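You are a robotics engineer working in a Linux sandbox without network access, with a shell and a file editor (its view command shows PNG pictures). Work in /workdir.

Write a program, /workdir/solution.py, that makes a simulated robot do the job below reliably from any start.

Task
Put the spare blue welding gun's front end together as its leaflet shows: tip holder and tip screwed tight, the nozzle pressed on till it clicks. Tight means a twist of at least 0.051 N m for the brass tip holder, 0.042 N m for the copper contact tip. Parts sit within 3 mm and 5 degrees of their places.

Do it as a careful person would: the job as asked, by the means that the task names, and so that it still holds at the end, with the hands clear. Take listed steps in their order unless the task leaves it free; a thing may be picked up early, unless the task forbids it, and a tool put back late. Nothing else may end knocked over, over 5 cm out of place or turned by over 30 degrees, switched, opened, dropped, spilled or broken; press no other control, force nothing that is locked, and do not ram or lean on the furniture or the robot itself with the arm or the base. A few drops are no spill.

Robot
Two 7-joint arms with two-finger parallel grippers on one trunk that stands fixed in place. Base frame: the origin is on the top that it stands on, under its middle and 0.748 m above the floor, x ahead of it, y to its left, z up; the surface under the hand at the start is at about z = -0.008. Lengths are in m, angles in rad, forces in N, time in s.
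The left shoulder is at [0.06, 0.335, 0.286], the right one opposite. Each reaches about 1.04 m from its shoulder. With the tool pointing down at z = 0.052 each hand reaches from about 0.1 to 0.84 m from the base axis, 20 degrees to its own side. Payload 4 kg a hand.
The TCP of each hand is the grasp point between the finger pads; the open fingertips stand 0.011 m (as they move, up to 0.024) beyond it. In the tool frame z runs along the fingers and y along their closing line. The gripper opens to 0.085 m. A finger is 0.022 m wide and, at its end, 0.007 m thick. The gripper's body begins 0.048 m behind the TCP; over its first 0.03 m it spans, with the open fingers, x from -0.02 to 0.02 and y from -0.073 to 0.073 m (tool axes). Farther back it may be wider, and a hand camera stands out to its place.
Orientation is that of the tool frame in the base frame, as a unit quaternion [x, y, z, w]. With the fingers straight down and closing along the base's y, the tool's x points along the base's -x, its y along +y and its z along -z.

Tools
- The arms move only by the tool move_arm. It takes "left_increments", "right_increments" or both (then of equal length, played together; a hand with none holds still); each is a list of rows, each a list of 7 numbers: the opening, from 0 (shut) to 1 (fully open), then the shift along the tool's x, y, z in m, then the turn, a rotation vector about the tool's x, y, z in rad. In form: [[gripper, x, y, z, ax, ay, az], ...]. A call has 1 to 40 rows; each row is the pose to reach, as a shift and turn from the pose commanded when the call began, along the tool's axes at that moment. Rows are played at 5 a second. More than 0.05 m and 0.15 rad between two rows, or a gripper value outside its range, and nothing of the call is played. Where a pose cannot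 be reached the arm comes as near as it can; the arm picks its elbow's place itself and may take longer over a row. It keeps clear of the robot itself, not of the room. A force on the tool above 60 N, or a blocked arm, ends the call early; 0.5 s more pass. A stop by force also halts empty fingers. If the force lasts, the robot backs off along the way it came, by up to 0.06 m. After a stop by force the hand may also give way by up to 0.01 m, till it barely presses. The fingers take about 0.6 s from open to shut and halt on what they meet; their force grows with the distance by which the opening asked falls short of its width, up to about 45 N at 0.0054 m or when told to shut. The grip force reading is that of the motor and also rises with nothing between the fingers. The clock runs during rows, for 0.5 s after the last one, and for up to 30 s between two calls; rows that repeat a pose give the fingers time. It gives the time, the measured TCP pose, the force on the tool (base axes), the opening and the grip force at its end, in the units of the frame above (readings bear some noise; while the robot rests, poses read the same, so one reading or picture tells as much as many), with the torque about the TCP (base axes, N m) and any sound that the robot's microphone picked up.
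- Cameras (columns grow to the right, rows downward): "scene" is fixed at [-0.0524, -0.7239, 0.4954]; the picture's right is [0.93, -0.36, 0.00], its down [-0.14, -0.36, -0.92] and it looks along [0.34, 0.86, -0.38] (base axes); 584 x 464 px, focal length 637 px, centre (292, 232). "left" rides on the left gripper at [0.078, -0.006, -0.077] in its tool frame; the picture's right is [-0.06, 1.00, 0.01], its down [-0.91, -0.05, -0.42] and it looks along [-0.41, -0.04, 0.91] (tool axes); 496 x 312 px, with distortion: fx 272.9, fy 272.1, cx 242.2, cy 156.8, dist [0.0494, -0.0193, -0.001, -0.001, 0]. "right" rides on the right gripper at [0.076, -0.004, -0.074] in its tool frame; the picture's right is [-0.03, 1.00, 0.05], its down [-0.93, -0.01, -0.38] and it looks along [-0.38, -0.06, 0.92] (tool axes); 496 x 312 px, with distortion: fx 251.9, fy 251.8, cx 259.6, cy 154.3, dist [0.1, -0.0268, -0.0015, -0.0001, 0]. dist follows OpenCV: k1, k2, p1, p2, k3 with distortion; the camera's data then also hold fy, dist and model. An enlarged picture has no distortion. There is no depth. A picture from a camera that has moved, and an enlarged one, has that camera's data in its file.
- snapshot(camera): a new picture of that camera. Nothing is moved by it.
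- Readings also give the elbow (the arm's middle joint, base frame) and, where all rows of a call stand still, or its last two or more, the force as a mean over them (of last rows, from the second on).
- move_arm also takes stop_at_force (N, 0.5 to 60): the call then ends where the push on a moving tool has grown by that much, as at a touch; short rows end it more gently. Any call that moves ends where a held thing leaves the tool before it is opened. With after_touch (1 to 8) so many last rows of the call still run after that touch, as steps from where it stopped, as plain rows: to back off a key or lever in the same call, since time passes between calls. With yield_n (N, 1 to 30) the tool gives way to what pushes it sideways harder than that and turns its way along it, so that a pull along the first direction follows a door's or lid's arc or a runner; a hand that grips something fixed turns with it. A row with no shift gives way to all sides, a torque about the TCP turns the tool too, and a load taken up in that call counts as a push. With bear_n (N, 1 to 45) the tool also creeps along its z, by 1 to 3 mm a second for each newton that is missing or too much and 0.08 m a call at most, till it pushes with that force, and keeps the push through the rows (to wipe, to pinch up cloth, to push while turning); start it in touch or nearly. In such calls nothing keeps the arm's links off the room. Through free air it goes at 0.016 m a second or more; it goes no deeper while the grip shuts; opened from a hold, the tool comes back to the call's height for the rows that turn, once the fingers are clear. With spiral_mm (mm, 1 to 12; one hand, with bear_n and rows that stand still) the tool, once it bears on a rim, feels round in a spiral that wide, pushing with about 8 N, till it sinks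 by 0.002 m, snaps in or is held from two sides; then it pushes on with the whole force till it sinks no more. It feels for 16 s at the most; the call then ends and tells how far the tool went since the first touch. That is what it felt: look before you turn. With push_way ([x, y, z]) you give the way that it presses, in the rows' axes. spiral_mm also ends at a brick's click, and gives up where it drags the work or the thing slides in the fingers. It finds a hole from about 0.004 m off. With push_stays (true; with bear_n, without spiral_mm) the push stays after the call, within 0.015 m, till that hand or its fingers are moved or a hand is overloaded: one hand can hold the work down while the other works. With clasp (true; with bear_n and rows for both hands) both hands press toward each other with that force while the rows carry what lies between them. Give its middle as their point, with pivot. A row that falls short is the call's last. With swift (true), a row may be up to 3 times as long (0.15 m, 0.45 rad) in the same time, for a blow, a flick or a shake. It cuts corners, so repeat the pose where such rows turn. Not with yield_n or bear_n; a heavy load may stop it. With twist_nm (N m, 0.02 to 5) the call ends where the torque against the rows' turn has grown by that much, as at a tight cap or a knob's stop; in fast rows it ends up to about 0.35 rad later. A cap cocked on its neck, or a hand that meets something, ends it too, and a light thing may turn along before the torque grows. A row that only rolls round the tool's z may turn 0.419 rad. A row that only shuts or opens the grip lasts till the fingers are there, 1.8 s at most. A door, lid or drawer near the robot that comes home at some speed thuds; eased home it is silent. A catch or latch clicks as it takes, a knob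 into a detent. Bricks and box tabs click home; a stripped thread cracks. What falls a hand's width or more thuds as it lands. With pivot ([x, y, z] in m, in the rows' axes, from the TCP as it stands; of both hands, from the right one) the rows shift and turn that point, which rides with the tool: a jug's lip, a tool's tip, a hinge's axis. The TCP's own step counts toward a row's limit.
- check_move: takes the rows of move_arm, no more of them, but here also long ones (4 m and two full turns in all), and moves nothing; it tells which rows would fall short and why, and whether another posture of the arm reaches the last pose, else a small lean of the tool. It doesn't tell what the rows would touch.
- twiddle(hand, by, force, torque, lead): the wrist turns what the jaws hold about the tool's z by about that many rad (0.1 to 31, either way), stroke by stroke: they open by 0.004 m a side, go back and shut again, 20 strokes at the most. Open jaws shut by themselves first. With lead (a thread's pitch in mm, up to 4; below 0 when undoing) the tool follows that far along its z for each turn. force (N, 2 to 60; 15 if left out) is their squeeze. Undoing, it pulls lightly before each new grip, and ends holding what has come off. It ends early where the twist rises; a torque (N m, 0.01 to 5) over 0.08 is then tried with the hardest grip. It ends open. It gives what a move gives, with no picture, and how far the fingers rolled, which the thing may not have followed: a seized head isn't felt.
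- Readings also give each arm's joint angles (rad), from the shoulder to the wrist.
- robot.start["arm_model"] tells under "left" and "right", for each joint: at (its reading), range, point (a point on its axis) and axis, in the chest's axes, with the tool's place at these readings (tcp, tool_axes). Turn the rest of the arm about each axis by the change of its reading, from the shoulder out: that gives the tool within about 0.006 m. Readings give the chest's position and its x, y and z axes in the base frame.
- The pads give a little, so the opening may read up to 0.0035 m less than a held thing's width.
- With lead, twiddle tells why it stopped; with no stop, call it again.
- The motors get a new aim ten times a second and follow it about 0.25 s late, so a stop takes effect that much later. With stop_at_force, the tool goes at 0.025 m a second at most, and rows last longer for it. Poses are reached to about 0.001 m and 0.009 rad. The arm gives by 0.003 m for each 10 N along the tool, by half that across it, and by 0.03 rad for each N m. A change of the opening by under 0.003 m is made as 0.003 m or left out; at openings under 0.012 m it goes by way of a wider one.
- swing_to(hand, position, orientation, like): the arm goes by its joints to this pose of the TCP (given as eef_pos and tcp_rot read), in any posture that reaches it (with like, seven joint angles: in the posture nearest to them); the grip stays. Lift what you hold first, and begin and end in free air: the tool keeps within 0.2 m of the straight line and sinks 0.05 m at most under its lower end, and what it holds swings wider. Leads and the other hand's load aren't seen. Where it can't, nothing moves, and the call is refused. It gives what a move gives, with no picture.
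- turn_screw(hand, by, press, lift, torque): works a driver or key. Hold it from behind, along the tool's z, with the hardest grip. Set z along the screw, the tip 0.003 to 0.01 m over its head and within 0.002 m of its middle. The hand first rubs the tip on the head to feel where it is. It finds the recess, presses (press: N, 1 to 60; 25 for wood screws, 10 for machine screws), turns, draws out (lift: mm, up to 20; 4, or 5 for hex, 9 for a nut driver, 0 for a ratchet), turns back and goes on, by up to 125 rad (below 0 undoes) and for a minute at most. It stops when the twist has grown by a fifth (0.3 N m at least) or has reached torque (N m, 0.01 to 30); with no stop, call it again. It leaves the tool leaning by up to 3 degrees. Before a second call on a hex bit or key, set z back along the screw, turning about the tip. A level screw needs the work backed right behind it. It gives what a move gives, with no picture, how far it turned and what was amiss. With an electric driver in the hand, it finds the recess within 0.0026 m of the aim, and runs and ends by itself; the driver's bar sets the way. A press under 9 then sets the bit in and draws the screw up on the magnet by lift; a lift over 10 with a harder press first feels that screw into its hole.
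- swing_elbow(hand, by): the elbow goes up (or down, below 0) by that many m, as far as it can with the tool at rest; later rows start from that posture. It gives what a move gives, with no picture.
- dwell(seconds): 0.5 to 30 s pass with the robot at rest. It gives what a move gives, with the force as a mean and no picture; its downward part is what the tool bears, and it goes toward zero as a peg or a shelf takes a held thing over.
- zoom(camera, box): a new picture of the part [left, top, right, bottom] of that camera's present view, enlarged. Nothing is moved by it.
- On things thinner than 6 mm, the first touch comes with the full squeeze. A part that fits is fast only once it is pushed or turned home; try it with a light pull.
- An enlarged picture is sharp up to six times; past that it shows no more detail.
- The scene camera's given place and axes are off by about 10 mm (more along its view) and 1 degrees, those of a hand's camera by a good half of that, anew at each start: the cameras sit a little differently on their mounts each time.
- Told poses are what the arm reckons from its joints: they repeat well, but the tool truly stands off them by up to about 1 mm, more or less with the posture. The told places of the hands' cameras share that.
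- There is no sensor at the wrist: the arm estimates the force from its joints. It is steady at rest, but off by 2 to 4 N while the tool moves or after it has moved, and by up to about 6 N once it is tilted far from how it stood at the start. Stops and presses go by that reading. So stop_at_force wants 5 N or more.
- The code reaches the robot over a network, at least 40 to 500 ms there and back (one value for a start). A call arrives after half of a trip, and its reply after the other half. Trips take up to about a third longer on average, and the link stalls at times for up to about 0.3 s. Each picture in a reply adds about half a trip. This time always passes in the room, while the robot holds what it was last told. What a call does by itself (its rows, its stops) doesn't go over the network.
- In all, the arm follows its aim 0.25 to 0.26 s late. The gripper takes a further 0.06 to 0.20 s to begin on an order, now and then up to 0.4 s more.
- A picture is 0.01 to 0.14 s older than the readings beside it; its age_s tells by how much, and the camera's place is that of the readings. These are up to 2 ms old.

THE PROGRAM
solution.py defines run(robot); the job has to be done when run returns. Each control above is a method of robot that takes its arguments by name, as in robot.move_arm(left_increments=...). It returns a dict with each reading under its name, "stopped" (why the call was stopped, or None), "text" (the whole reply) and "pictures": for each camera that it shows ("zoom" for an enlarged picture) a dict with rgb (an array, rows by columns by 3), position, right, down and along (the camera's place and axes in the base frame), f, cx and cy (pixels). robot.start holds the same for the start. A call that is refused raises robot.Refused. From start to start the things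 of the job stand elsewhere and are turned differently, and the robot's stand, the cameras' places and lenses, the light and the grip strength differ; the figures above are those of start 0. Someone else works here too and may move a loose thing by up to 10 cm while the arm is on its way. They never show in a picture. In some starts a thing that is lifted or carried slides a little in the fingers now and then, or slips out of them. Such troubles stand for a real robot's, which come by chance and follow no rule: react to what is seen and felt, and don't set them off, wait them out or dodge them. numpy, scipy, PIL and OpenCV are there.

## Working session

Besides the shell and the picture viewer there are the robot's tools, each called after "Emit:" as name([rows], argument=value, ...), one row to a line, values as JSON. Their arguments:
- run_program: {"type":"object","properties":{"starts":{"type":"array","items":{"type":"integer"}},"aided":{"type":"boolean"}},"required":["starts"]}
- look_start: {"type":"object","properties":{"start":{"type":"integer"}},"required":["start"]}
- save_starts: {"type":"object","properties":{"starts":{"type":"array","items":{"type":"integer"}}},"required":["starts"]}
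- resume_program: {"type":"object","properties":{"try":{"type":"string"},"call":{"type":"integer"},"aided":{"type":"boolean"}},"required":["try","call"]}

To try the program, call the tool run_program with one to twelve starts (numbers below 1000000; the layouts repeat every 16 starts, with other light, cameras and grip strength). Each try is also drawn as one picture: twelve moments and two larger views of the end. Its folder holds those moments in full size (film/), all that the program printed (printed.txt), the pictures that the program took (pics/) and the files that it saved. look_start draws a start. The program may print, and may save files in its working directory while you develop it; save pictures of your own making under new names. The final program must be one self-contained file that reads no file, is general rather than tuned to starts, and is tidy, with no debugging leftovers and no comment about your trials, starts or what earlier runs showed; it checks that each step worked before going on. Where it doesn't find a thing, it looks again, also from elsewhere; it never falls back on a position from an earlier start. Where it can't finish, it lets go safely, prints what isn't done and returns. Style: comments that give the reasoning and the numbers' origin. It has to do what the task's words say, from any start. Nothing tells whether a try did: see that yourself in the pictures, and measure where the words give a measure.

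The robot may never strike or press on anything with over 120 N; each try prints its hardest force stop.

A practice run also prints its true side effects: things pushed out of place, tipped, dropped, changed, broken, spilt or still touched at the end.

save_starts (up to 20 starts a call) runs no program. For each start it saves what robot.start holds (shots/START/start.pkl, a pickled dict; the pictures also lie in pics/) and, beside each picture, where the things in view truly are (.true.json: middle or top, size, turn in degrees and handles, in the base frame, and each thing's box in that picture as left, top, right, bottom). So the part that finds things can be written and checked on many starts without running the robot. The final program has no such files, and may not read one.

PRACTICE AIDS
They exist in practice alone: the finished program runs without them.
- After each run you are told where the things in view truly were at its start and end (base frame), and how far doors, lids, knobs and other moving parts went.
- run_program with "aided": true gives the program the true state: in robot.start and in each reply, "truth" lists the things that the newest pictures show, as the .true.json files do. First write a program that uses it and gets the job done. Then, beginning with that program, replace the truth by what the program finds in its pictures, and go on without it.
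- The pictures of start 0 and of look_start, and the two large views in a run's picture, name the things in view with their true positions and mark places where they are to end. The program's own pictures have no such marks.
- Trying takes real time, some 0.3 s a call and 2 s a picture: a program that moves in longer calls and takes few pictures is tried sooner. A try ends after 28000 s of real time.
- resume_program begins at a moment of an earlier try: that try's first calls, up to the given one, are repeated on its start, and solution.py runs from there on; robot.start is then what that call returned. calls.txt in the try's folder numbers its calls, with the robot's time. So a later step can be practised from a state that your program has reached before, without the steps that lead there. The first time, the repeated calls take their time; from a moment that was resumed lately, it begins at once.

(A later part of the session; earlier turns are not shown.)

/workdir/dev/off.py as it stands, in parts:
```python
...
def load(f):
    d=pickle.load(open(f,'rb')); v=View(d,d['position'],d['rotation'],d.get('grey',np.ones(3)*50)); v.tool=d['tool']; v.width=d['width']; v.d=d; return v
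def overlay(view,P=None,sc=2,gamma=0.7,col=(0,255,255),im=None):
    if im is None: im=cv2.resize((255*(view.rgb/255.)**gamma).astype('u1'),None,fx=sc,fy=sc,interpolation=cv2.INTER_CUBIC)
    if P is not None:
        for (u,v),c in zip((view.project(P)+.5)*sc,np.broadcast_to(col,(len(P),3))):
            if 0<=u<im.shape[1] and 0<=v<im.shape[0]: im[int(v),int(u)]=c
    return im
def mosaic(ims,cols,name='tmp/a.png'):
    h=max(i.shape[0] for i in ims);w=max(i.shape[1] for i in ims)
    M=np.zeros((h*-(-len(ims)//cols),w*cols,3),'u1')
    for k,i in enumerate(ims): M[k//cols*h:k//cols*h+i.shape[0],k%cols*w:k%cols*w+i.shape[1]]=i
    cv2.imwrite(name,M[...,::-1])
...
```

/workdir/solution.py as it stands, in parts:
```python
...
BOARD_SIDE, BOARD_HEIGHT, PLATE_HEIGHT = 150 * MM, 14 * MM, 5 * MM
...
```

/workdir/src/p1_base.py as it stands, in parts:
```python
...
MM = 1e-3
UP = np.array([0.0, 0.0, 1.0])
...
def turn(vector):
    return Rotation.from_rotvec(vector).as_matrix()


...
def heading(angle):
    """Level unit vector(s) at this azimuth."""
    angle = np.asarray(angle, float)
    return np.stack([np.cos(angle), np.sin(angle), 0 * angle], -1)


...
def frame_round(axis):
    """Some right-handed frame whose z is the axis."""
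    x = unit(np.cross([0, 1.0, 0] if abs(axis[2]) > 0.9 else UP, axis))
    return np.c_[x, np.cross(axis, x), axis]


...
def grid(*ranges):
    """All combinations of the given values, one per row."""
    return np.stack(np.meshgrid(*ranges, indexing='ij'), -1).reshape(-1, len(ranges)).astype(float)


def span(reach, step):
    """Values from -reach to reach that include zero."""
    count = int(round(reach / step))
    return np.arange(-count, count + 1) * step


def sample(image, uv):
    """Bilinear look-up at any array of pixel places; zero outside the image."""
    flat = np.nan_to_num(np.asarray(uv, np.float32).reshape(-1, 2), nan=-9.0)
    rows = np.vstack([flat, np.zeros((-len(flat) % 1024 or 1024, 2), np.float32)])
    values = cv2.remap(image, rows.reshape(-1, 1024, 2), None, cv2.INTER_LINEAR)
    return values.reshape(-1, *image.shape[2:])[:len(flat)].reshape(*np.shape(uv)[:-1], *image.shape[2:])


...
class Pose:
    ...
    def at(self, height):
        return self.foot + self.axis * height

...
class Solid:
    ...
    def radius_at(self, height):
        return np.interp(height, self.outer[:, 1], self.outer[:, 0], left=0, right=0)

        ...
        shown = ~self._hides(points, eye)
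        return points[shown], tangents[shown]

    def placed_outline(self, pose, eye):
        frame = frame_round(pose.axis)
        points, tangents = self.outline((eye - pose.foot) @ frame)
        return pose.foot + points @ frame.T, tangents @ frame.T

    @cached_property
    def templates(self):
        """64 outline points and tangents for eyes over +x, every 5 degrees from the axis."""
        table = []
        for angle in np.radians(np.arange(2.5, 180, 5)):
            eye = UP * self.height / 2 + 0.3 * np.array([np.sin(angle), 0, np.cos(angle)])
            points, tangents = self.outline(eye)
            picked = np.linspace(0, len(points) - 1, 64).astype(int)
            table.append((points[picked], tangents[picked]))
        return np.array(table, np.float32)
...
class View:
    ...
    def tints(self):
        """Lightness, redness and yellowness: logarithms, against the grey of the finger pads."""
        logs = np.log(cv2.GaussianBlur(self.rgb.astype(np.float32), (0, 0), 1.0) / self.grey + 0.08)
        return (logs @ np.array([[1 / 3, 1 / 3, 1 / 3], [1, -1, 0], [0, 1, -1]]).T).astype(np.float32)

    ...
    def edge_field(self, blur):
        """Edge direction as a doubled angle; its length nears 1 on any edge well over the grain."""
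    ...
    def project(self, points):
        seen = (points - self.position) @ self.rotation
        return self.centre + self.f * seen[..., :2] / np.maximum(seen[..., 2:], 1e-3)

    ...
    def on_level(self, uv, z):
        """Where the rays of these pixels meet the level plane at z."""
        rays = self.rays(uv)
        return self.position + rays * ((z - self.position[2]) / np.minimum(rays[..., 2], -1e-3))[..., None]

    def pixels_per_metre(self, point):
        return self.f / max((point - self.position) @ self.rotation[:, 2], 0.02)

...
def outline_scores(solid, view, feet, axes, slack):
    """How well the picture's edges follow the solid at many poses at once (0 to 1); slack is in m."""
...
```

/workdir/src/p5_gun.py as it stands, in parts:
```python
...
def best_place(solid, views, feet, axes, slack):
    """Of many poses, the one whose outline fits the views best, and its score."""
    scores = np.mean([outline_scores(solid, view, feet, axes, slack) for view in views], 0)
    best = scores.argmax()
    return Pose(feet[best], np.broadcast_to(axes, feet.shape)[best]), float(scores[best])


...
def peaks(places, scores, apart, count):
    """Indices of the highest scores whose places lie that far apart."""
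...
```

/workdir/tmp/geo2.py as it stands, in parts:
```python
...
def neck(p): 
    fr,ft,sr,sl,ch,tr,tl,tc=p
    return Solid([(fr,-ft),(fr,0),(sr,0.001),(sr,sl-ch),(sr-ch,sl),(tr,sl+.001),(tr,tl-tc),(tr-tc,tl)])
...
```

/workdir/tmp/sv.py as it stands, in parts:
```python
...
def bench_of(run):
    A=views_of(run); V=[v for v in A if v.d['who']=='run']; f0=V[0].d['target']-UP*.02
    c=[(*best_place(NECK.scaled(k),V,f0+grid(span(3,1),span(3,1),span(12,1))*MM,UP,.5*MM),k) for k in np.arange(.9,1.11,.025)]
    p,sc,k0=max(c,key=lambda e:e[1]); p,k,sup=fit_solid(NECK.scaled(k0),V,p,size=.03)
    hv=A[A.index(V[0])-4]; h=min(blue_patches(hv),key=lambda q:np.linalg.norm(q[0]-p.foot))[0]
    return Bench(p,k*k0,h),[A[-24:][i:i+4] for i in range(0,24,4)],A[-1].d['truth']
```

```bash
cd /workdir && cat src/p5_gun.py src/p6_survey.py dev/dbg.py dev/off.py dev/vm.py dev/x5.py dev/x0.py tmp/sv.py tmp/t2.py dev/mk.sh
```

```text
# ---------------------------------------------------------------- finding the gun

def best_place(solid, views, feet, axes, slack):
    """Of many poses, the one whose outline fits the views best, and its score."""
    scores = np.mean([outline_scores(solid, view, feet, axes, slack) for view in views], 0)
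    best = scores.argmax()
    return Pose(feet[best], np.broadcast_to(axes, feet.shape)[best]), float(scores[best])


def blue_patches(view):
    """Middle and direction of each blue patch that is about as large as the gun's handle (110 x 35 mm)."""
    blue = view.tints[..., 2] + view.tints[..., 1] / 2 < -0.35
    # The clamp's strap cuts the handle in two, so pieces up to 30 mm apart count as one.
    gap = int(30 * MM * view.f / view.position[2]) | 1
    labels, count = ndimage.label(cv2.dilate(blue.astype(np.uint8), np.ones((gap, gap), np.uint8)))
    for label in range(1, count + 1):
        points = view.on_level(np.argwhere(blue & (labels == label))[:, ::-1], 0.05)
        if len(points) > 60:
            spreads, directions = np.linalg.eigh(np.cov(points.T))
            if 12 * MM < np.sqrt(spreads[2]) < 60 * MM and 5 * MM < np.sqrt(spreads[1]) < 25 * MM:
                yield points.mean(0), directions[:, 2]


def look_down(arms, spot, reach, azimuth=0.0, spread=60 * MM):
    """Four views of a spot from high up: one from over it, and three from round about that place."""
    shifts = np.vstack([np.zeros(3), spread * heading(0.4 + np.arange(3) * 2 * np.pi / 3)])
    hands = sorted(arms.hands, key=lambda hand: abs(hand.shoulder[1] - spot[1]) - 0.4 * (hand in arms.at_work))
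    for pitch, hand in product((0, 0.25, -0.25, 0.45), hands):
        rotation = turn([0, pitch, 0]) @ tool_frame(azimuth)
        middle = hand.stand_off(spot, rotation, arms.HIGH + 0.08 - spot[2], row=-0.25) * [1, 1, 0] + UP * arms.HIGH
        # With the wrist right over the shoulder, a small step would whip the whole arm round.
        aside = np.linalg.norm((middle - 0.31 * rotation[:, 2] - hand.shoulder)[:2]) > spread + 0.12
        if aside and all(hand.posture(middle + shift, rotation, 0.2) is not None for shift in shifts):
            arms.travel(hand, middle, rotation)
            views = []
            for shift in shifts:
                hand.move(middle + shift, opening=FULL_OPENING, step=40 * MM, hold=2)
                views.append(hand.look(spot, reach))
            return views
    return []


def neck_beside(arms, handle, direction):
    """Look for the brass neck off either end of a blue patch; gives its rough pose and the kit's size."""
    views = look_down(arms, handle + UP * 0.05, 0.12, (azimuth_of(direction) % np.pi) - np.pi / 2, 80 * MM)
    if not views:
        return None
    handle, direction = min(blue_patches(views[0]), key=lambda patch: np.linalg.norm(patch[0] - handle),
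                            default=(handle, direction))
    places = grid(np.r_[-150:-55:2.5, 57.5:151:2.5], span(35, 2.5), [95, 105, 115, 125]) * MM
    feet = handle * [1, 1, 0] + places @ turn(UP * azimuth_of(direction)).T
    scores = np.mean([outline_scores(NECK, view, feet, UP, 1.2 * MM) for view in views], 0)
    found = []
    for index in peaks(feet, scores, 10 * MM, 6):
        for size in (0.93, 1.0, 1.07):
            near = feet[index] + grid(span(3, 0.75), span(3, 0.75), span(10, 2)) * MM
            found.append((*best_place(NECK.scaled(size), views, near, UP, 0.5 * MM), size))
    pose, score, size = max(found, key=lambda entry: entry[1])
    note('neck rough', pose.foot, score, size)
    return (pose, size, handle) if score > 0.35 else None


def find_gun(arms):
    """Calibrate both cameras, then try the blue things in view. The leaflet with its prints stands farthest."""
    uncalibrated, tried = list(arms.hands), []
    for ahead, aside, azimuth in ((0.36, 0.25, 0.0), (0.30, 0.42, 0.4), (0.48, 0.2, -0.3)):
        patches = []
        for hand in arms.hands:
            side = np.sign(hand.shoulder[1])
            arms.travel(hand, np.array([ahead, side * aside, 0.38]), tool_frame(side * azimuth, 0.08), alone=False)
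            if hand in uncalibrated and hand.calibrate():
                uncalibrated.remove(hand)
            patches += blue_patches(hand.look(hand.pose[0] * [1, 1, 0], 1.0))
        arms.at_work = list(arms.hands)
        if uncalibrated:
            continue
        tried.clear()
        for handle, direction in sorted(patches, key=lambda patch: np.hypot(patch[0][0], 0.4 * patch[0][1])):
            if all(np.linalg.norm(handle - other) > 0.04 for other in tried):
                tried.append(handle)
                found = neck_beside(arms, handle, direction)
                if found:
                    return found
    raise Trouble('the cameras did not find the finger pads' if uncalibrated else 'the blue gun was not found')


def peaks(places, scores, apart, count):
    """Indices of the highest scores whose places lie that far apart."""
    scores, picked = np.array(scores, float), []
    while len(picked) < count and len(scores) and scores.max() > -np.inf:
        picked.append(scores.argmax())
        scores[np.linalg.norm((places - places[picked[-1]])[:, :2], axis=1) < apart] = -np.inf
    return picked


# ---------------------------------------------------------------- surveying the bench

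def edge_cloud(views, level):
    """Points in space on the edges that all views agree on, found by trying level after level."""
    def texture(view):
        image = np.log(view.rgb.astype(np.float32) + 20)
        return cv2.GaussianBlur(image, (0, 0), 1.0) - cv2.GaussianBlur(image, (0, 0), 3.0)

    first, textures = views[0], [texture(view) for view in views]
    gx, gy = first.slopes
    strength = np.sqrt((gx * gx + gy * gy).sum(2))
    ridge = (strength >= cv2.dilate(strength, np.ones((1, 3)))) | (strength >= cv2.dilate(strength, np.ones((3, 1))))
    edge = ridge & (strength > 6) & (strength > 0.7 * cv2.dilate(strength, np.ones((5, 5))))
    # Even steps in 1 / distance are even steps in the picture: about a third of a pixel.
    heights = first.position[2] - 1 / np.linspace(*1 / (first.position[2] - level - np.array([-0.012, 0.22])), 240)
    corners = (grid([0, 1], [0, 1]) * first.size).astype(np.float32)
    energy = cv2.blur(np.abs(textures[0]).sum(2), (7, 7))[edge]
    misfits = []
    for height in heights:
        total = 0
        for view, other in zip(views[1:], textures[1:]):
            warp = cv2.getPerspectiveTransform(view.project(first.on_level(corners, height)).astype(np.float32), corners)
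            total = total + cv2.absdiff(cv2.warpPerspective(other, warp, tuple(first.size)), textures[0])
        misfits.append(cv2.blur(cv2.transform(total, np.ones((1, 3))), (7, 7))[edge] / (energy * (len(views) - 1)))
    misfits = np.array(misfits)
    best, least = misfits.argmin(0), misfits.min(0)
    rival = np.where(np.abs(np.arange(len(heights))[:, None] - best) > 8, misfits, np.inf).min(0)
    sure = (least < 0.6) & (least < 0.65 * rival)
    points = first.on_level(np.argwhere(edge)[sure, ::-1], heights[best[sure]])
    points = points[points[:, 2] > level + 4 * MM]
    # Chance matches come alone; a true edge has company.
    points = points[cKDTree(points).query_ball_point(points, 4 * MM, return_length=True) >= 5]
    cell = np.where(points[:, 2:] > level + 0.07, 12 * MM, 3 * MM)
    return points[np.unique(np.round(points / cell) * cell, axis=0, return_index=True)[1]]


def find_board(views, bench):
    """The square board that the picture's edges suit best, and the share of its rim that is on edges."""
    height, half = bench.level + BOARD_HEIGHT * bench.scale, np.full(2, BOARD_SIDE * bench.scale / 2)
    middle = views[0].on_level(views[0].size / 2, height)
    step, options = half[0] / 50, []
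    steps = span(0.21, step)
    for azimuth in np.radians(np.arange(0, 90, 1.5)):
        frame = turn(UP * azimuth)
        places = (middle + grid(steps, steps, [0]) @ frame.T).reshape(len(steps), len(steps), 3)
        along = views[0].agreement(views[0].project(places), views[0].normals(middle, frame[:, 0]), 1.5)
        sides = [np.roll(cv2.blur(np.maximum(sign * along, 0), size), shift, axis)
                 for sign, size, axis in ((1, (1, 101), 1), (-1, (101, 1), 0)) for shift in (-50, 50)]
        # Roots, so that four faint sides beat two glaring ones.
        score = np.sqrt(np.maximum(sides, 0)).mean(0)[50:-50, 50:-50]
        options.append((score.max(), Slab(places[50:-50, 50:-50].reshape(-1, 3)[score.argmax()], azimuth, half)))
    board = max(options, key=lambda option: option[0])[1]

    def outline_of(x, view):
        points, tangents = Slab(board.top + x[:3], board.azimuth + x[3], half).rim(50)
        return points, tangents, lambda d: points + d[:3] + np.cross(UP * d[3], points - board.top)

    x, support = fit_edges(outline_of, views, [3 * MM, 3 * MM, 0.5 * MM, 0.03], np.array([2.5, 2, 1.5, 1.5]) * MM)
    note('board', max(o[0] for o in options), support)
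    return Slab(board.top + x[:3] * [1, 1, 0], board.azimuth + x[3], half), support


# ---- dev only
import pickle, sys, time
np.set_printoptions(suppress=True,linewidth=170,precision=4)
TRUTH={}; NPIC=[0]; LOG=open('log.txt','w')
def note(*a):
    print('  #',*[round(float(x),4) if isinstance(x,(float,np.floating)) else x for x in a],file=LOG,flush=True)
_look=Hand.look
def _look2(self,target,reach):
    v=_look(self,target,reach); NPIC[0]+=1; v.n=NPIC[0]
    pickle.dump(dict(rgb=v.rgb,f=v.f,cx=v.centre[0]+.5,cy=v.centre[1]+.5,position=v.position,rotation=v.rotation,grey=v.grey,tool=self.pose,width=self.width,hand=self.name,told=self.told_mount,mount=self.mount,target=target,truth=dict(TRUTH),who=sys._getframe(1).f_code.co_name),open(f'v{v.n:03d}.pkl','wb'))
    return v
Hand.look=_look2
class Spy:
    def __init__(s,r): s.r=r; s.start=r.start; s.Refused=r.Refused; s.n=0; s.note(r.start)
    def note(s,o):
        for t in o.get('truth') or []:
            TRUTH[t['name'].split()[-1]]=dict(t,n=s.n); TRUTH[t['name']+str(np.round(t['centre'][:2],2))]=t
    def __getattr__(s,k):
        def f(**kw):
            s.n+=1
            try: o=getattr(s.r,k)(**kw)
            except s.r.Refused as e: print(s.n,k,'REFUSED',e,file=LOG,flush=True); raise
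            s.note(o)
            h=kw.get('hand') or kw.get('camera') or ('left' if 'left_increments' in kw else 'right')
            fr=sys._getframe(1); who=[]
            while fr and len(who)<2:
                if fr.f_code.co_name not in('call','move','swing','look','_look2'): who.append(fr.f_code.co_name)
                fr=fr.f_back
            who='<'.join(who)
            x={a:b for a,b in kw.items() if a not in('left_increments','right_increments','hand','camera','like','orientation','position','box','push_way')}
            extra={a:b for a,b in o.items() if not a.startswith(('left_','right_','chest','stopped')) and a not in('text','truth','pictures','time') and b is not None and 'joints allow' not in a}
            if 'time' in o: print(s.n,o['time'],k[:5],h[0],who,x or '',[round(c*1e3,1) for c in o[h+'_eef_pos']],'F',o[h+'_force'],'w',round(o[h+'_width']*1e3,1),(o['stopped'] or '')[:75],str(extra or '')[:200],file=LOG,flush=True)
            else: print(s.n,k,h[0],who,'v%d'%(NPIC[0]+1) if k=='zoom' else o['text'][:150],file=LOG,flush=True)
            return o
        return f
import glob,pickle,time,sys
for f in sorted(glob.glob('/workdir/src/p*.py')): exec(compile(open(f).read(),f,'exec'))
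np.set_printoptions(suppress=True,linewidth=170,precision=4)
VERB=[False]
def note(*a):
    if VERB[0]: print('  #',*[round(float(x),4) if isinstance(x,(float,np.floating)) else x for x in a])
def load(f):
    d=pickle.load(open(f,'rb')); v=View(d,d['position'],d['rotation'],d.get('grey',np.ones(3)*50)); v.tool=d['tool']; v.width=d['width']; v.d=d; return v
def overlay(view,P=None,sc=2,gamma=0.7,col=(0,255,255),im=None):
    if im is None: im=cv2.resize((255*(view.rgb/255.)**gamma).astype('u1'),None,fx=sc,fy=sc,interpolation=cv2.INTER_CUBIC)
    if P is not None:
        for (u,v),c in zip((view.project(P)+.5)*sc,np.broadcast_to(col,(len(P),3))):
            if 0<=u<im.shape[1] and 0<=v<im.shape[0]: im[int(v),int(u)]=c
    return im
def mosaic(ims,cols,name='tmp/a.png'):
    h=max(i.shape[0] for i in ims);w=max(i.shape[1] for i in ims)
    M=np.zeros((h*-(-len(ims)//cols),w*cols,3),'u1')
    for k,i in enumerate(ims): M[k//cols*h:k//cols*h+i.shape[0],k%cols*w:k%cols*w+i.shape[1]]=i
    cv2.imwrite(name,M[...,::-1])
def views_of(run):
    A=[load(f) for f in sorted(glob.glob(f'/workdir/runs/{run}/v*.pkl'))]
    if run.startswith('019'):
        import os
        cache=f'/workdir/runs/{run}/mounts.pkl'
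        if not os.path.exists(cache):
            M={}
            for h in('left','right'):
                C=[v for v in A if v.d['who']=='calibrate' and v.d['hand']==h]; M[h]=fit_mount({v:v.width for v in C},C[0].d['told'])[0]
            pickle.dump(M,open(cache,'wb'))
        M=pickle.load(open(cache,'rb'))
        for v in A:
            e,a=v.d['mount']; Rt=v.d['rotation']@a.T; pt=v.d['position']-Rt@e; e,a=v.d['mount']=M[v.d['hand']]; v.position,v.rotation=pt+Rt@e,Rt@a
    return A
KS={0:.988,1:1.022,2:.99,3:1.06,4:.986,5:1.012,6:.982,7:1.048,8:.971,9:.972,10:.928,11:1.037,12:1.075,13:1.075,14:.98,15:1.045}
LV={0:-8,1:-7.4,2:0,3:-7.4,4:-2.2,5:-8.6,6:-8,7:-5.4,8:-3,9:-4.4,10:-5,11:-9.3,12:0,13:-3,14:-5.3,15:-1}
# vm.py dir cols scale n n n : montage of saved views
import sys,pickle,cv2,numpy as np,glob
d,cols,sc=sys.argv[1],int(sys.argv[2]),float(sys.argv[3]); ns=[]
if not d.startswith('runs'): d=sorted(glob.glob('/workdir/runs/'+(d if '_' in d else '*_start'+d)))[-1]
for a in sys.argv[4:]:
    ns+=list(range(int(a.split('-')[0]),int(a.split('-')[-1])+1))
ims=[]
for n in ns:
    try: v=pickle.load(open(f'{d}/v{n:03d}.pkl','rb'))
    except FileNotFoundError: continue
    im=cv2.resize((255*(v['rgb']/255.)**0.7).astype('u1'),None,fx=sc,fy=sc,interpolation=cv2.INTER_CUBIC if sc>1 else cv2.INTER_AREA)
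    cv2.putText(im,f"{n} {v['hand'][0]} {v['who']}",(3,12),0,0.4,(255,255,0),1); ims.append(im)
h,w=ims[0].shape[:2]; M=np.zeros((h*-(-len(ims)//cols),w*cols,3),'u1')
for k,i in enumerate(ims): M[k//cols*h:k//cols*h+i.shape[0],k%cols*w:k%cols*w+i.shape[1]]=i[:h,:w]
cv2.imwrite('/workdir/tmp/a.png',M[...,::-1])
def run(robot):
    robot=Spy(robot); arms=Arms(robot)
    neck,k,handle=find_gun(arms)
    arms.bench=B=Bench(neck,k,handle)
    c=neck.foot-0.11*B.backward
    H=min(arms.hands,key=lambda h:max(abs(np.linalg.norm((p-h.shoulder)[:2])-0.47) for p in(c,neck.foot)))
    out=azimuth_of(neck.foot-H.shoulder)
    for az,h in((-1.3,.1),(0,.1),(0,.22),(1.3,.1)):
        arms.travel(H,neck.at(h),tool_frame(out+az)); H.look(neck.at(0.02),0.028)
    for x,y in((0.18,.26),(.42,.26),(.42,0),(.18,0),(.18,-.26),(.42,-.26)):
        look_down(arms,np.array([x,neck.foot[1]-0.09+y,B.level]),0.135)

def setup(robot,mount=None):
    robot=Spy(robot); link=Link(robot)
    if 'pictures' not in robot.start or not robot.start['pictures']: robot.start['pictures']={}
    L,R=Hand(link,'left'),Hand(link,'right')
    if mount is not None: R.mount=(np.array(mount[:3]),turn(mount[3:]))
    return robot,L,R
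def best(solid,views,feet,axis,slack):
    s=np.mean([outline_scores(solid,v,feet,axis,slack) for v in views],0); k=s.argmax(); return feet[k],s[k]
def hop(H,p,R,z=0.25):
    a=H.aim[0].copy()
    if a[2]<z-0.005: a[2]=z; H.move(a,hold=0)
    b=np.array([p[0],p[1],max(z,p[2])])
    H.move(b,R,step=40*MM,hold=0)
    if b[2]>p[2]+1e-4: H.move(p,R)
def locate(H,word,S,az,up=0.05):
    t=TRUTH[word]; foot=np.array([*t['centre'][:2],t['foot_top_z'][0]]); R=tool_frame(az)
    hop(H,foot+UP*(S.height+0.024+up),R); v=H.look(foot+UP*S.height/2,max(0.03,S.height*.5))
    t=TRUTH[word]; foot=np.array([*t['centre'][:2],t['foot_top_z'][0]])
    f,s=best(S,[v],foot+grid(span(4,.5),span(4,.5),[0])*MM,UP,0.4*MM)
    p,k,sup=fit_solid(S,[v],Pose(f,UP),shift=(3*MM,3*MM,1e-6))
    print(word,'truth',foot,'fit',p.foot,s,sup); return p
def inhand(H,S,rel):
    p=rel.carried_by(*H.pose); v=H.look(p.at(S.height/2),max(0.022,S.height*.6)); return v
exec(open('dev/off.py').read())
def bench_of(run):
    A=views_of(run); V=[v for v in A if v.d['who']=='run']; f0=V[0].d['target']-UP*.02
    c=[(*best_place(NECK.scaled(k),V,f0+grid(span(3,1),span(3,1),span(12,1))*MM,UP,.5*MM),k) for k in np.arange(.9,1.11,.025)]
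    p,sc,k0=max(c,key=lambda e:e[1]); p,k,sup=fit_solid(NECK.scaled(k0),V,p,size=.03)
    hv=A[A.index(V[0])-4]; h=min(blue_patches(hv),key=lambda q:np.linalg.norm(q[0]-p.foot))[0]
    return Bench(p,k*k0,h),[A[-24:][i:i+4] for i in range(0,24,4)],A[-1].d['truth']
exec(open('tmp/sv.py').read())
ims=[]
for s in (33,35):
    B,tiles,T=bench_of(f'019_start{s}'); print(T['board']['centre'],T['board']['yaw']%90)
    for V in tiles:
        t=time.time(); P=edge_cloud(V,B.level); t1=time.time(); b,sup=find_board(V,B); print(len(P),round(t1-t,1),round(time.time()-t1,1),b.top,np.degrees(b.azimuth).round(1),round(sup,2))
        col=cv2.applyColorMap((np.sqrt(np.clip((P[:,2]-B.level)/.2,0,1))*255).astype('u1')[:,None],cv2.COLORMAP_JET)[:,0,::-1]
        im=overlay(V[0],sc=1)
        for (u,v),c in zip(V[0].project(P),col): cv2.circle(im,(int(u+.5),int(v+.5)),1,c.tolist(),-1)
        overlay(V[0],b.rim()[0],sc=1,im=im,col=(255,255,255)); overlay(V[0],B.plate.rim()[0],sc=1,im=im,col=(255,0,255)); overlay(V[0],B.gun[:,:3],sc=1,im=im,col=(255,255,255)); ims.append(im)
mosaic(ims,3)
#!/bin/bash
# mk.sh [script...] : build solution.py from src + dbg + scripts
cd /workdir; cat src/p*.py dev/dbg.py "$@" > solution.py; python3 -m py_compile solution.py
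```

```bash
cd /workdir && cat > tmp/t3.py <<'E'
exec(open('tmp/sv.py').read())
ims=[]
for s in (32,33):
    B,tiles,T=bench_of(f'019_start{s}')
    print(B.neck.foot,B.scale,B.level,B.backward)
    for k in 'shield insulator spring holder diffuser tip nozzle board'.split(): print(k,{a:b for a,b in T[k].items() if a not in('name','box','n')})
    for V in tiles: ims.append(overlay(V[0],sc=1))
mosaic(ims,3)
E
python3 tmp/t3.py; ls runs
```

```text
[0.2785 0.0338 0.1047] 0.9884713925315398 -0.008300538273508212 [-0.0934  0.9956 -0.    ]
shield {'centre': [0.387, -0.038, 0.013], 'size': [0.027, 0.025, 0.014], 'yaw': 73.0, 'tilt': 0, 'foot_top_z': [0.006, 0.02]}
insulator {'centre': [0.224, -0.095, -0.002], 'size': [0.019, 0.018, 0.012], 'yaw': 117.0, 'tilt': 0, 'foot_top_z': [-0.008, 0.004]}
spring {'centre': [0.193, -0.014, -0.001], 'size': [0.018, 0.017, 0.013], 'yaw': 146.0, 'tilt': 0, 'foot_top_z': [-0.008, 0.005]}
holder {'centre': [0.303, -0.12, 0.014], 'size': [0.019, 0.018, 0.028], 'yaw': 37.0, 'tilt': 97, 'foot_top_z': [0.0, 0.027]}
diffuser {'centre': [0.432, -0.125, 0.002], 'size': [0.019, 0.018, 0.02], 'yaw': -10.0, 'tilt': 0, 'foot_top_z': [-0.008, 0.012]}
tip {'centre': [0.327, -0.152, 0.014], 'size': [0.01, 0.01, 0.031], 'yaw': -84.0, 'tilt': 0, 'foot_top_z': [-0.001, 0.03]}
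nozzle {'centre': [0.372, -0.098, 0.046], 'size': [0.025, 0.025, 0.08], 'yaw': 149.0, 'tilt': 0, 'foot_top_z': [0.006, 0.086]}
board {'centre': [0.323, -0.103, 0.007], 'size': [0.148, 0.148, 0.03], 'yaw': -84.0, 'tilt': 0, 'foot_top_z': [-0.008, 0.022]}
[0.2717 0.1563 0.1088] 1.0243162540417918 -0.008257117658890825 [ 0.057   0.9984 -0.    ]
shield {'centre': [0.16, 0.026, 0.0], 'size': [0.028, 0.026, 0.014], 'yaw': 7.0, 'tilt': 0, 'foot_top_z': [-0.007, 0.007]}
insulator {'centre': [0.383, 0.031, -0.001], 'size': [0.019, 0.018, 0.012], 'yaw': -95.0, 'tilt': 0, 'foot_top_z': [-0.007, 0.005]}
spring {'centre': [0.171, 0.065, -0.001], 'size': [0.018, 0.017, 0.014], 'yaw': -12.0, 'tilt': 0, 'foot_top_z': [-0.007, 0.006]}
holder {'centre': [0.269, 0.009, 0.021], 'size': [0.019, 0.018, 0.029], 'yaw': -94.0, 'tilt': 0, 'foot_top_z': [0.007, 0.035]}
diffuser {'centre': [0.232, 0.114, 0.002], 'size': [0.02, 0.019, 0.02], 'yaw': 159.0, 'tilt': 90, 'foot_top_z': [-0.01, 0.014]}
tip {'centre': [0.287, -0.03, 0.015], 'size': [0.01, 0.01, 0.032], 'yaw': -93.0, 'tilt': 0, 'foot_top_z': [0.0, 0.031]}
nozzle {'centre': [0.341, 0.019, 0.048], 'size': [0.026, 0.026, 0.083], 'yaw': 82.0, 'tilt': 0, 'foot_top_z': [0.007, 0.089]}
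board {'centre': [0.29, 0.021, 0.008], 'size': [0.153, 0.153, 0.031], 'yaw': -93.0, 'tilt': 0, 'foot_top_z': [-0.007, 0.023]}
002_start1
003_start4
004_start4
006_start4
007_start4
008_start4
009_start4
010_start0
010_start1
010_start11
010_start3
010_start4
010_start6
010_start7
010_start8
011_start2
012_start2
013_start2
014_start2
015_start2
016_start2
017_start2
018_start2
019_start32
019_start33
019_start34
019_start35
019_start36
019_start37
019_start38
019_start39
```

View /workdir/tmp/a.png

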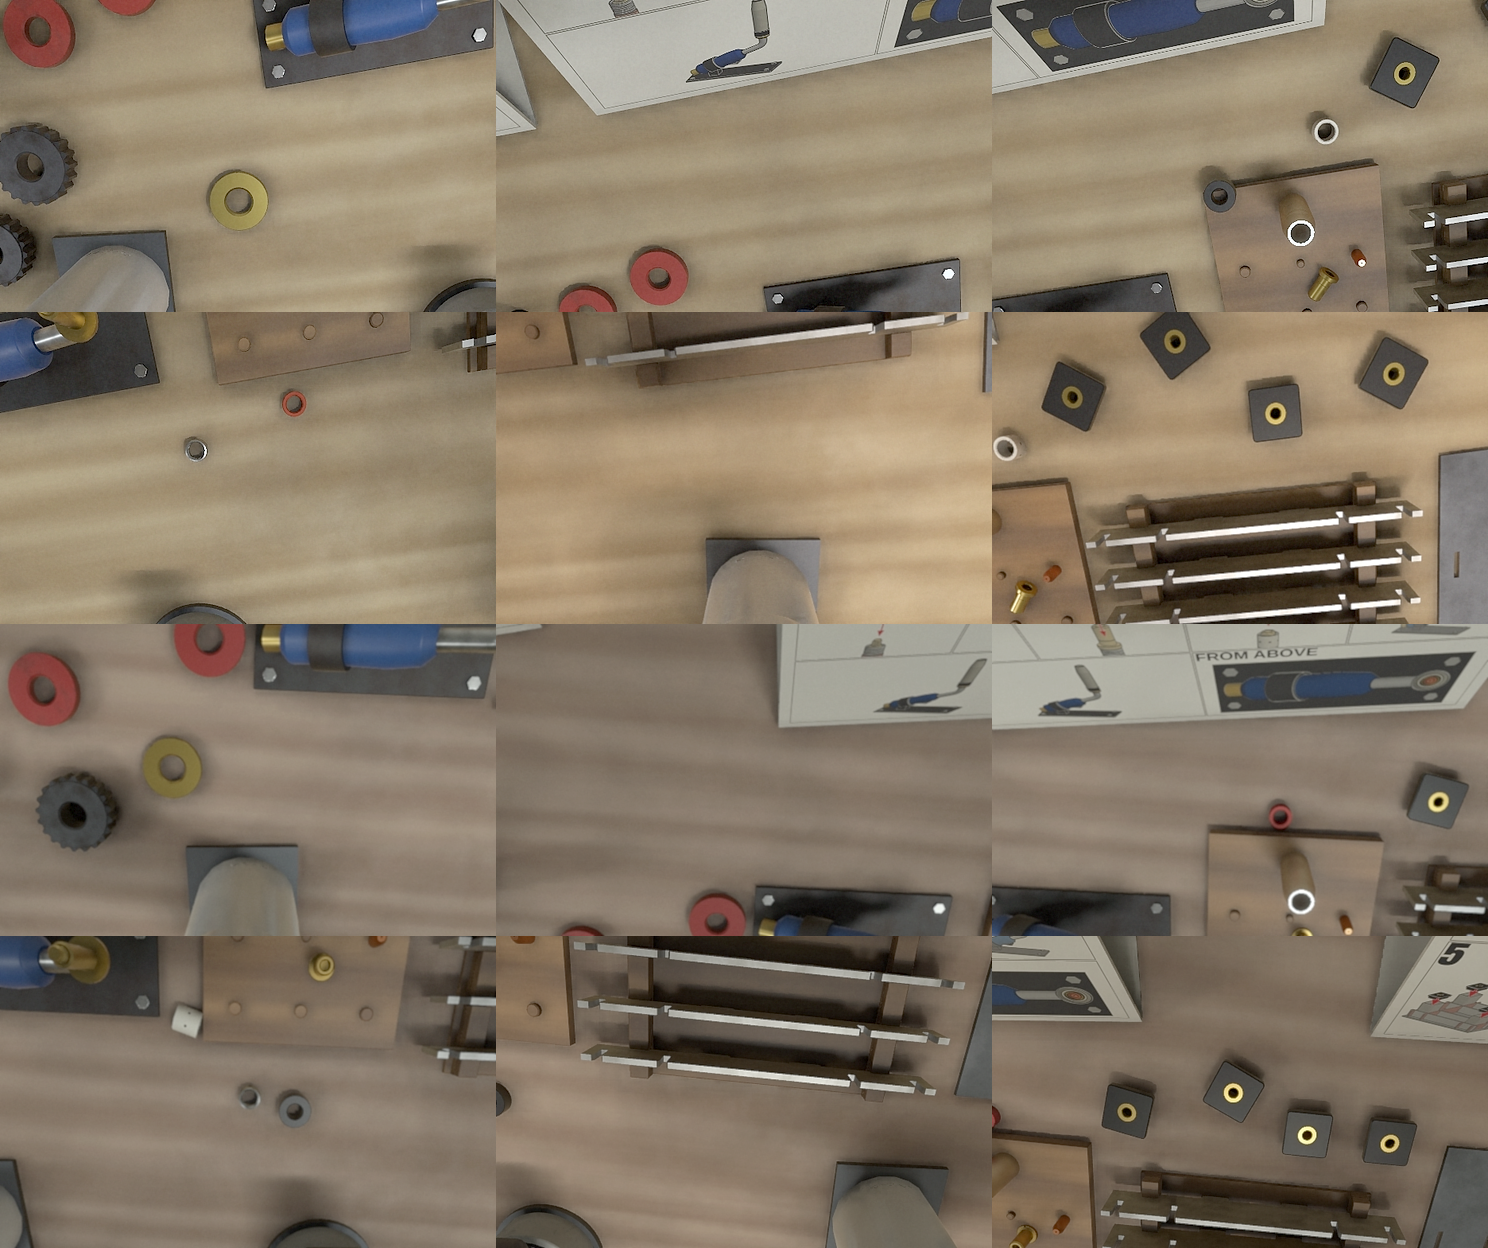

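```bash
cd /workdir && cat > tmp/t4.py <<'E'
import json,glob,numpy as np
W='shield insulator spring holder diffuser tip nozzle'.split()
for s in range(16):
    T={}
    for f in glob.glob(f'shots/{s}/pics/*.true.json'):
        d=json.load(open(f))
        for t in (d if isinstance(d,list) else d.get('things') or d.get('truth')): T[t['name'].split()[-1]]=t
    b=np.array(T['board']['centre'])
    print(s,b[:2],T['board']['yaw'],' '.join(f"{w[:3]}({(T[w]['centre'][0]-b[0])*1e3:.0f},{(T[w]['centre'][1]-b[1])*1e3:.0f}{'L' if 20<T[w]['tilt']<160 else 'U' if T[w]['tilt']>160 else ''})" if w in T else w[:3]+'?' for w in W))
E
python3 tmp/t4.py
```

```text
0 [ 0.323 -0.103] -84.0 shi(64,65) ins(-99,8) spr? hol(-20,-17L) dif(109,-22) tip(4,-49) noz(49,5)
1 [0.29  0.021] -93.0 shi(-130,5) ins(93,10) spr(-119,44) hol(-21,-12) dif(-57,94L) tip(-3,-51) noz(51,-2)Traceback (most recent call last):
  File "/workdir/tmp/t4.py", line 8, in <module>
    b=np.array(T['board']['centre'])
               ~^^^^^^^^^
KeyError: 'board'
```

```bash
cd /workdir && sed -i "s/    b=np.array(T\['board'\]\['centre'\])/    T.setdefault('board',dict(centre=[0,0,0],yaw=None)); b=np.array(T['board']['centre'])/" tmp/t4.py && python3 tmp/t4.py; ls shots
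```

```text
0 [ 0.323 -0.103] -84.0 shi(64,65) ins(-99,8) spr? hol(-20,-17L) dif(109,-22) tip(4,-49) noz(49,5)
1 [0.29  0.021] -93.0 shi(-130,5) ins(93,10) spr(-119,44) hol(-21,-12) dif(-57,94L) tip(-3,-51) noz(51,-2)
2 [0 0] None shi(417,-163) ins(337,17) spr(340,-189) hol(316,-123) dif(209,-182) tip(319,-154) noz(364,-101)
3 [0 0] None shi(366,-359) ins(385,-199) spr(191,-359) hol(317,-315) dif(328,-206L) tip(309,-352) noz(358,-296)
4 [ 0.306 -0.041] -65.0 shi(-185,31) ins(-165,96) spr(40,55) hol(-13,10L) dif(-206,-48) tip(21,-45) noz(54,-2)
5 [0.234 0.102] -89.0 shi(22,134) ins(-80,136) spr(-127,-66) hol(2,22L) dif(111,-60) tip(1,-51) noz(51,1)
6 [0.267 0.154] -84.0 shi(-68,92) ins(-119,-35) spr(128,54) hol(11,-21) dif(-115,106) tip(5,-49) noz(48,5)
7 [0 0] None shi(233,-57) ins(219,16) spr(339,-35) hol(267,-88) dif(259,12L) tip(264,-140) noz(320,-91)
8 [0 0] None shi(481,28L) ins(274,251) spr(244,56) hol(377,87) dif(381,208) tip(391,47) noz(442,93)
9 [0 0] None shi(153,-120) ins(399,-75) spr(262,-85) hol(279,-147) dif(398,-179) tip(267,-183) noz(325,-144)
10 [0 0] None shi(185,161) ins(309,272) spr(181,213) hol(285,140) dif(297,318) tip(294,114) noz(323,147)
11 [0 0] None shi(233,-10) ins(248,36L) spr(377,-189) hol(333,-114L) dif(197,-174) tip(318,-134) noz(372,-85)
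12 [0 0] None shi(409,-15) ins(180,-109) spr(328,-97) hol(244,-57) dif(279,12) tip(237,-95) noz(279,-66)
13 [0 0] None shi(132,-86) ins(194,78) spr(374,-36) hol(277,-29) dif(159,29L) tip(282,-66) noz(337,-13)
14 [ 0.256 -0.022] -91.0 shi(116,-54) ins(-126,-116) spr(96,94) hol(-17,-1) dif(-95,59) tip(-1,-49) noz(49,-1)
15 [0 0] None shi(143,-150) ins(376,-225) spr(351,-78) hol(269,-186) dif(130,-198) tip(264,-222) noz(321,-175)
0
1
10
1004
11
12
13
14
15
16
17
2
20
3
36
4
5
6
7
8
9
99999
```

```bash
cd /workdir && python3 - <<'E'
import re
s=open('src/p1_base.py').read()
s=s.replace('''    @cached_property
    def templates(self):''','''    def wall(self, pose):
        """Points in the middle of the wall: from any side, the picture shows the body's colour there."""
        heights = np.linspace(0.3, 0.95, 5) * self.height
        inner = np.interp(heights, self.bore[:, 1], self.bore[:, 0]) if len(self.bore) else 0
        radii = (self.radius_at(heights) + inner) / 2
        points = radii[:, None, None] * heading(np.arange(12) * np.pi / 6) + heights[:, None, None] * UP
        return pose.foot + points.reshape(-1, 3) @ frame_round(pose.axis).T

    def middle_height(self, rise):
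        """How high its middle is when it rests on a floor and its axis has this upward part."""
        return (self.outer[:, 0] * np.sqrt(max(1 - rise ** 2, 0)) - (self.outer[:, 1] - self.height / 2) * rise).max()

    @cached_property
    def templates(self):''')
open('src/p1_base.py','w').write(s)
E
cat >> src/p6_survey.py <<'E'


def lying_axes(solid, azimuths):
    """The axes of a solid on its side: it tips till its middle is lowest."""
    rise = min(span(0.25, 0.005), key=solid.middle_height)
    return heading(azimuths) * np.sqrt(1 - rise ** 2) + UP * rise


def busy_pixels(view, step):
    """Pixels with edges of several directions round them; bare wood and straight rims have none."""
    field = view.edge_field(0.5)
    blur = 7 * MM * view.pixels_per_metre(view.on_level(view.size / 2, 0))
    mixed = (cv2.GaussianBlur(np.linalg.norm(field, axis=2) ** 2, (0, 0), blur)
             - np.linalg.norm(cv2.GaussianBlur(field * np.linalg.norm(field, axis=2)[..., None], (0, 0), blur), axis=2))
    uv = grid(np.arange(8, view.size[0] - 8, step), np.arange(8, view.size[1] - 8, step))
    return uv[sample(mixed, uv) > 0.02]


def colour_of(solid, views, pose):
    wall = solid.wall(pose)
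    return np.median(np.vstack([sample(view.tints, view.project(wall)) - [np.median(view.tints[..., 0]), 0, 0]
                                for view in views]), 0)


def sightings(part, views, bench):
    """Places in these views where the part may be, standing or lying, each with a score."""
    solid, first, found = part.solid, views[0], []
    uv = busy_pixels(first, 2.0)
    floors = bench.level + np.array([0, PLATE_HEIGHT, BOARD_HEIGHT]) * bench.scale
    azimuths = np.radians(np.arange(0, 180 if part.reversible else 360, 12))
    for axes, sunk in ((UP[None], part.sunk), (lying_axes(solid, azimuths), 0)):
        heights = floors + solid.middle_height(axes[0, 2]) - sunk
        middles = first.on_level(uv, heights.mean())
        scores = np.array([outline_scores(solid, first, middles - axis * solid.height / 2, axis, 0.9 * MM)
                           for axis in axes])
        for index in peaks(middles, scores.max(0), 6 * MM, 12):
            axis = axes[scores[:, index].argmax()]
            near = np.vstack([first.on_level(uv[index] + grid(span(2, 0.67), span(2, 0.67)), z) for z in heights])
            turned = turn(UP * span(0.14 * (len(axes) > 1), 0.07)[:, None]) @ axis
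            turned, near = np.repeat(turned, len(near), 0), np.tile(near, (len(turned), 1))
            pose, score = best_place(solid, views, near - turned * solid.height / 2, turned, 0.4 * MM)
            found.append((score, pose, colour_of(solid, views, pose)))
    return found
E
cat > tmp/det.py <<'E'
exec(open('tmp/sv.py').read())
W='shield insulator spring holder diffuser tip nozzle'.split()
out={}
for s in map(int,sys.argv[1:]):
    B,tiles,T=bench_of(f'019_start{s}')
    t=time.time(); print(s,[len(busy_pixels(V[0],2.)) for V in tiles])
    for w,part in zip(W,B.loose):
        F=sum([sightings(part,V,B) for V in tiles],[]); F.sort(key=lambda f:-f[0])
        ok=[np.linalg.norm(f[1].at(part.solid.height/2)-T[w]['centre'])<.006 for f in F]
        tr=[f for f,o in zip(F,ok) if o][:1]; fa=[f for f,o in zip(F,ok) if not o][:2]
        print(f'{w:9s}',T[w]['tilt'],'T',[(round(f[0],2),round(f[1].axis[2]),f[2].round(2).tolist()) for f in tr],'F',[(round(f[0],2),round(f[1].axis[2]),f[2].round(1).tolist()) for f in fa])
    print(time.time()-t)
E
sed -i 's/f\[2\].round(\([12]\)).tolist()/f[2].astype(float).round(\1).tolist()/g' tmp/det.py
(OMP_NUM_THREADS=1 timeout 500 python3 tmp/det.py 32 > tmp/o1 2>&1 & OMP_NUM_THREADS=1 timeout 500 python3 tmp/det.py 33 > tmp/o2 2>&1; wait); cat tmp/o1 tmp/o2
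```

```text
32 [10422, 6724, 13151, 7471, 7503, 14483]
shield    0 T [(0.68, 1, [-0.64, -0.02, -0.08])] F [(0.4, 0, [-0.7, -0.0, -0.1]), (0.39, 0, [-1.1, -0.0, -0.1])]
insulator 0 T [(0.75, 1, [-0.51, 0.78, 0.24])] F [(0.58, 1, [0.5, 0.0, -0.0]), (0.48, 0, [-0.7, -0.0, -0.1])]
spring    0 T [(0.41, 1, [-0.47, 0.07, 0.1])] F [(0.71, 1, [-0.6, 0.8, 0.3]), (0.54, 1, [0.5, 0.0, -0.0])]
holder    97 T [(0.36, 0, [-0.51, 0.18, 0.69])] F [(0.59, 1, [-0.9, 0.4, 0.2]), (0.44, 1, [0.1, 0.1, 0.5])]
diffuser  0 T [(0.57, 1, [0.5, 0.02, -0.01])] F [(0.65, 1, [-0.5, 0.8, 0.2]), (0.47, 1, [-0.0, 0.0, 0.3])]
tip       0 T [(0.58, 1, [-0.99, 0.77, 0.96])] F [(0.5, 1, [-1.8, 0.2, 0.6]), (0.47, 1, [0.1, -0.0, -0.1])]
nozzle    0 T [(0.54, 1, [-0.43, 0.2, 0.32])] F [(0.3, 1, [-0.5, 0.2, 0.4]), (0.28, 0, [-0.1, -0.1, -0.1])]
37.81977295875549
33 [11818, 4537, 13908, 11513, 12484, 14118]
shield    0 T [(0.72, 1, [-0.17, -0.02, -0.09])] F [(0.44, 0, [-0.7, -0.3, -0.5]), (0.43, 0, [-1.3, 0.2, 0.1])]
insulator 0 T [(0.68, 1, [-0.43, 0.81, -0.03])] F [(0.49, 1, [-0.7, 0.4, 0.0]), (0.47, 0, [0.5, 0.0, -0.0])]
spring    0 T [(0.41, 1, [-0.38, 0.09, 0.05])] F [(0.65, 1, [-0.4, 0.8, -0.0]), (0.45, 1, [0.3, 0.1, 0.3])]
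holder    0 T [(0.47, 1, [-0.3, 0.21, 0.62])] F [(0.45, 1, [-1.1, 0.9, -0.0]), (0.42, 0, [-0.8, -0.1, -0.3])]
diffuser  90 T [(0.47, 0, [0.51, -0.0, -0.02])] F [(0.59, 1, [-0.5, 0.8, -0.0]), (0.45, 1, [-0.6, 0.5, 0.0])]
tip       0 T [(0.53, 1, [-1.07, 0.76, 1.08])] F [(0.5, 1, [0.0, -0.0, -0.1]), (0.49, 1, [-1.2, 0.3, -0.0])]
nozzle    0 T [(0.54, 1, [-0.31, 0.2, 0.23])] F [(0.39, 0, [-0.8, -0.0, -0.1]), (0.38, 0, [-0.2, 0.2, 0.2])]
42.94161248207092
```

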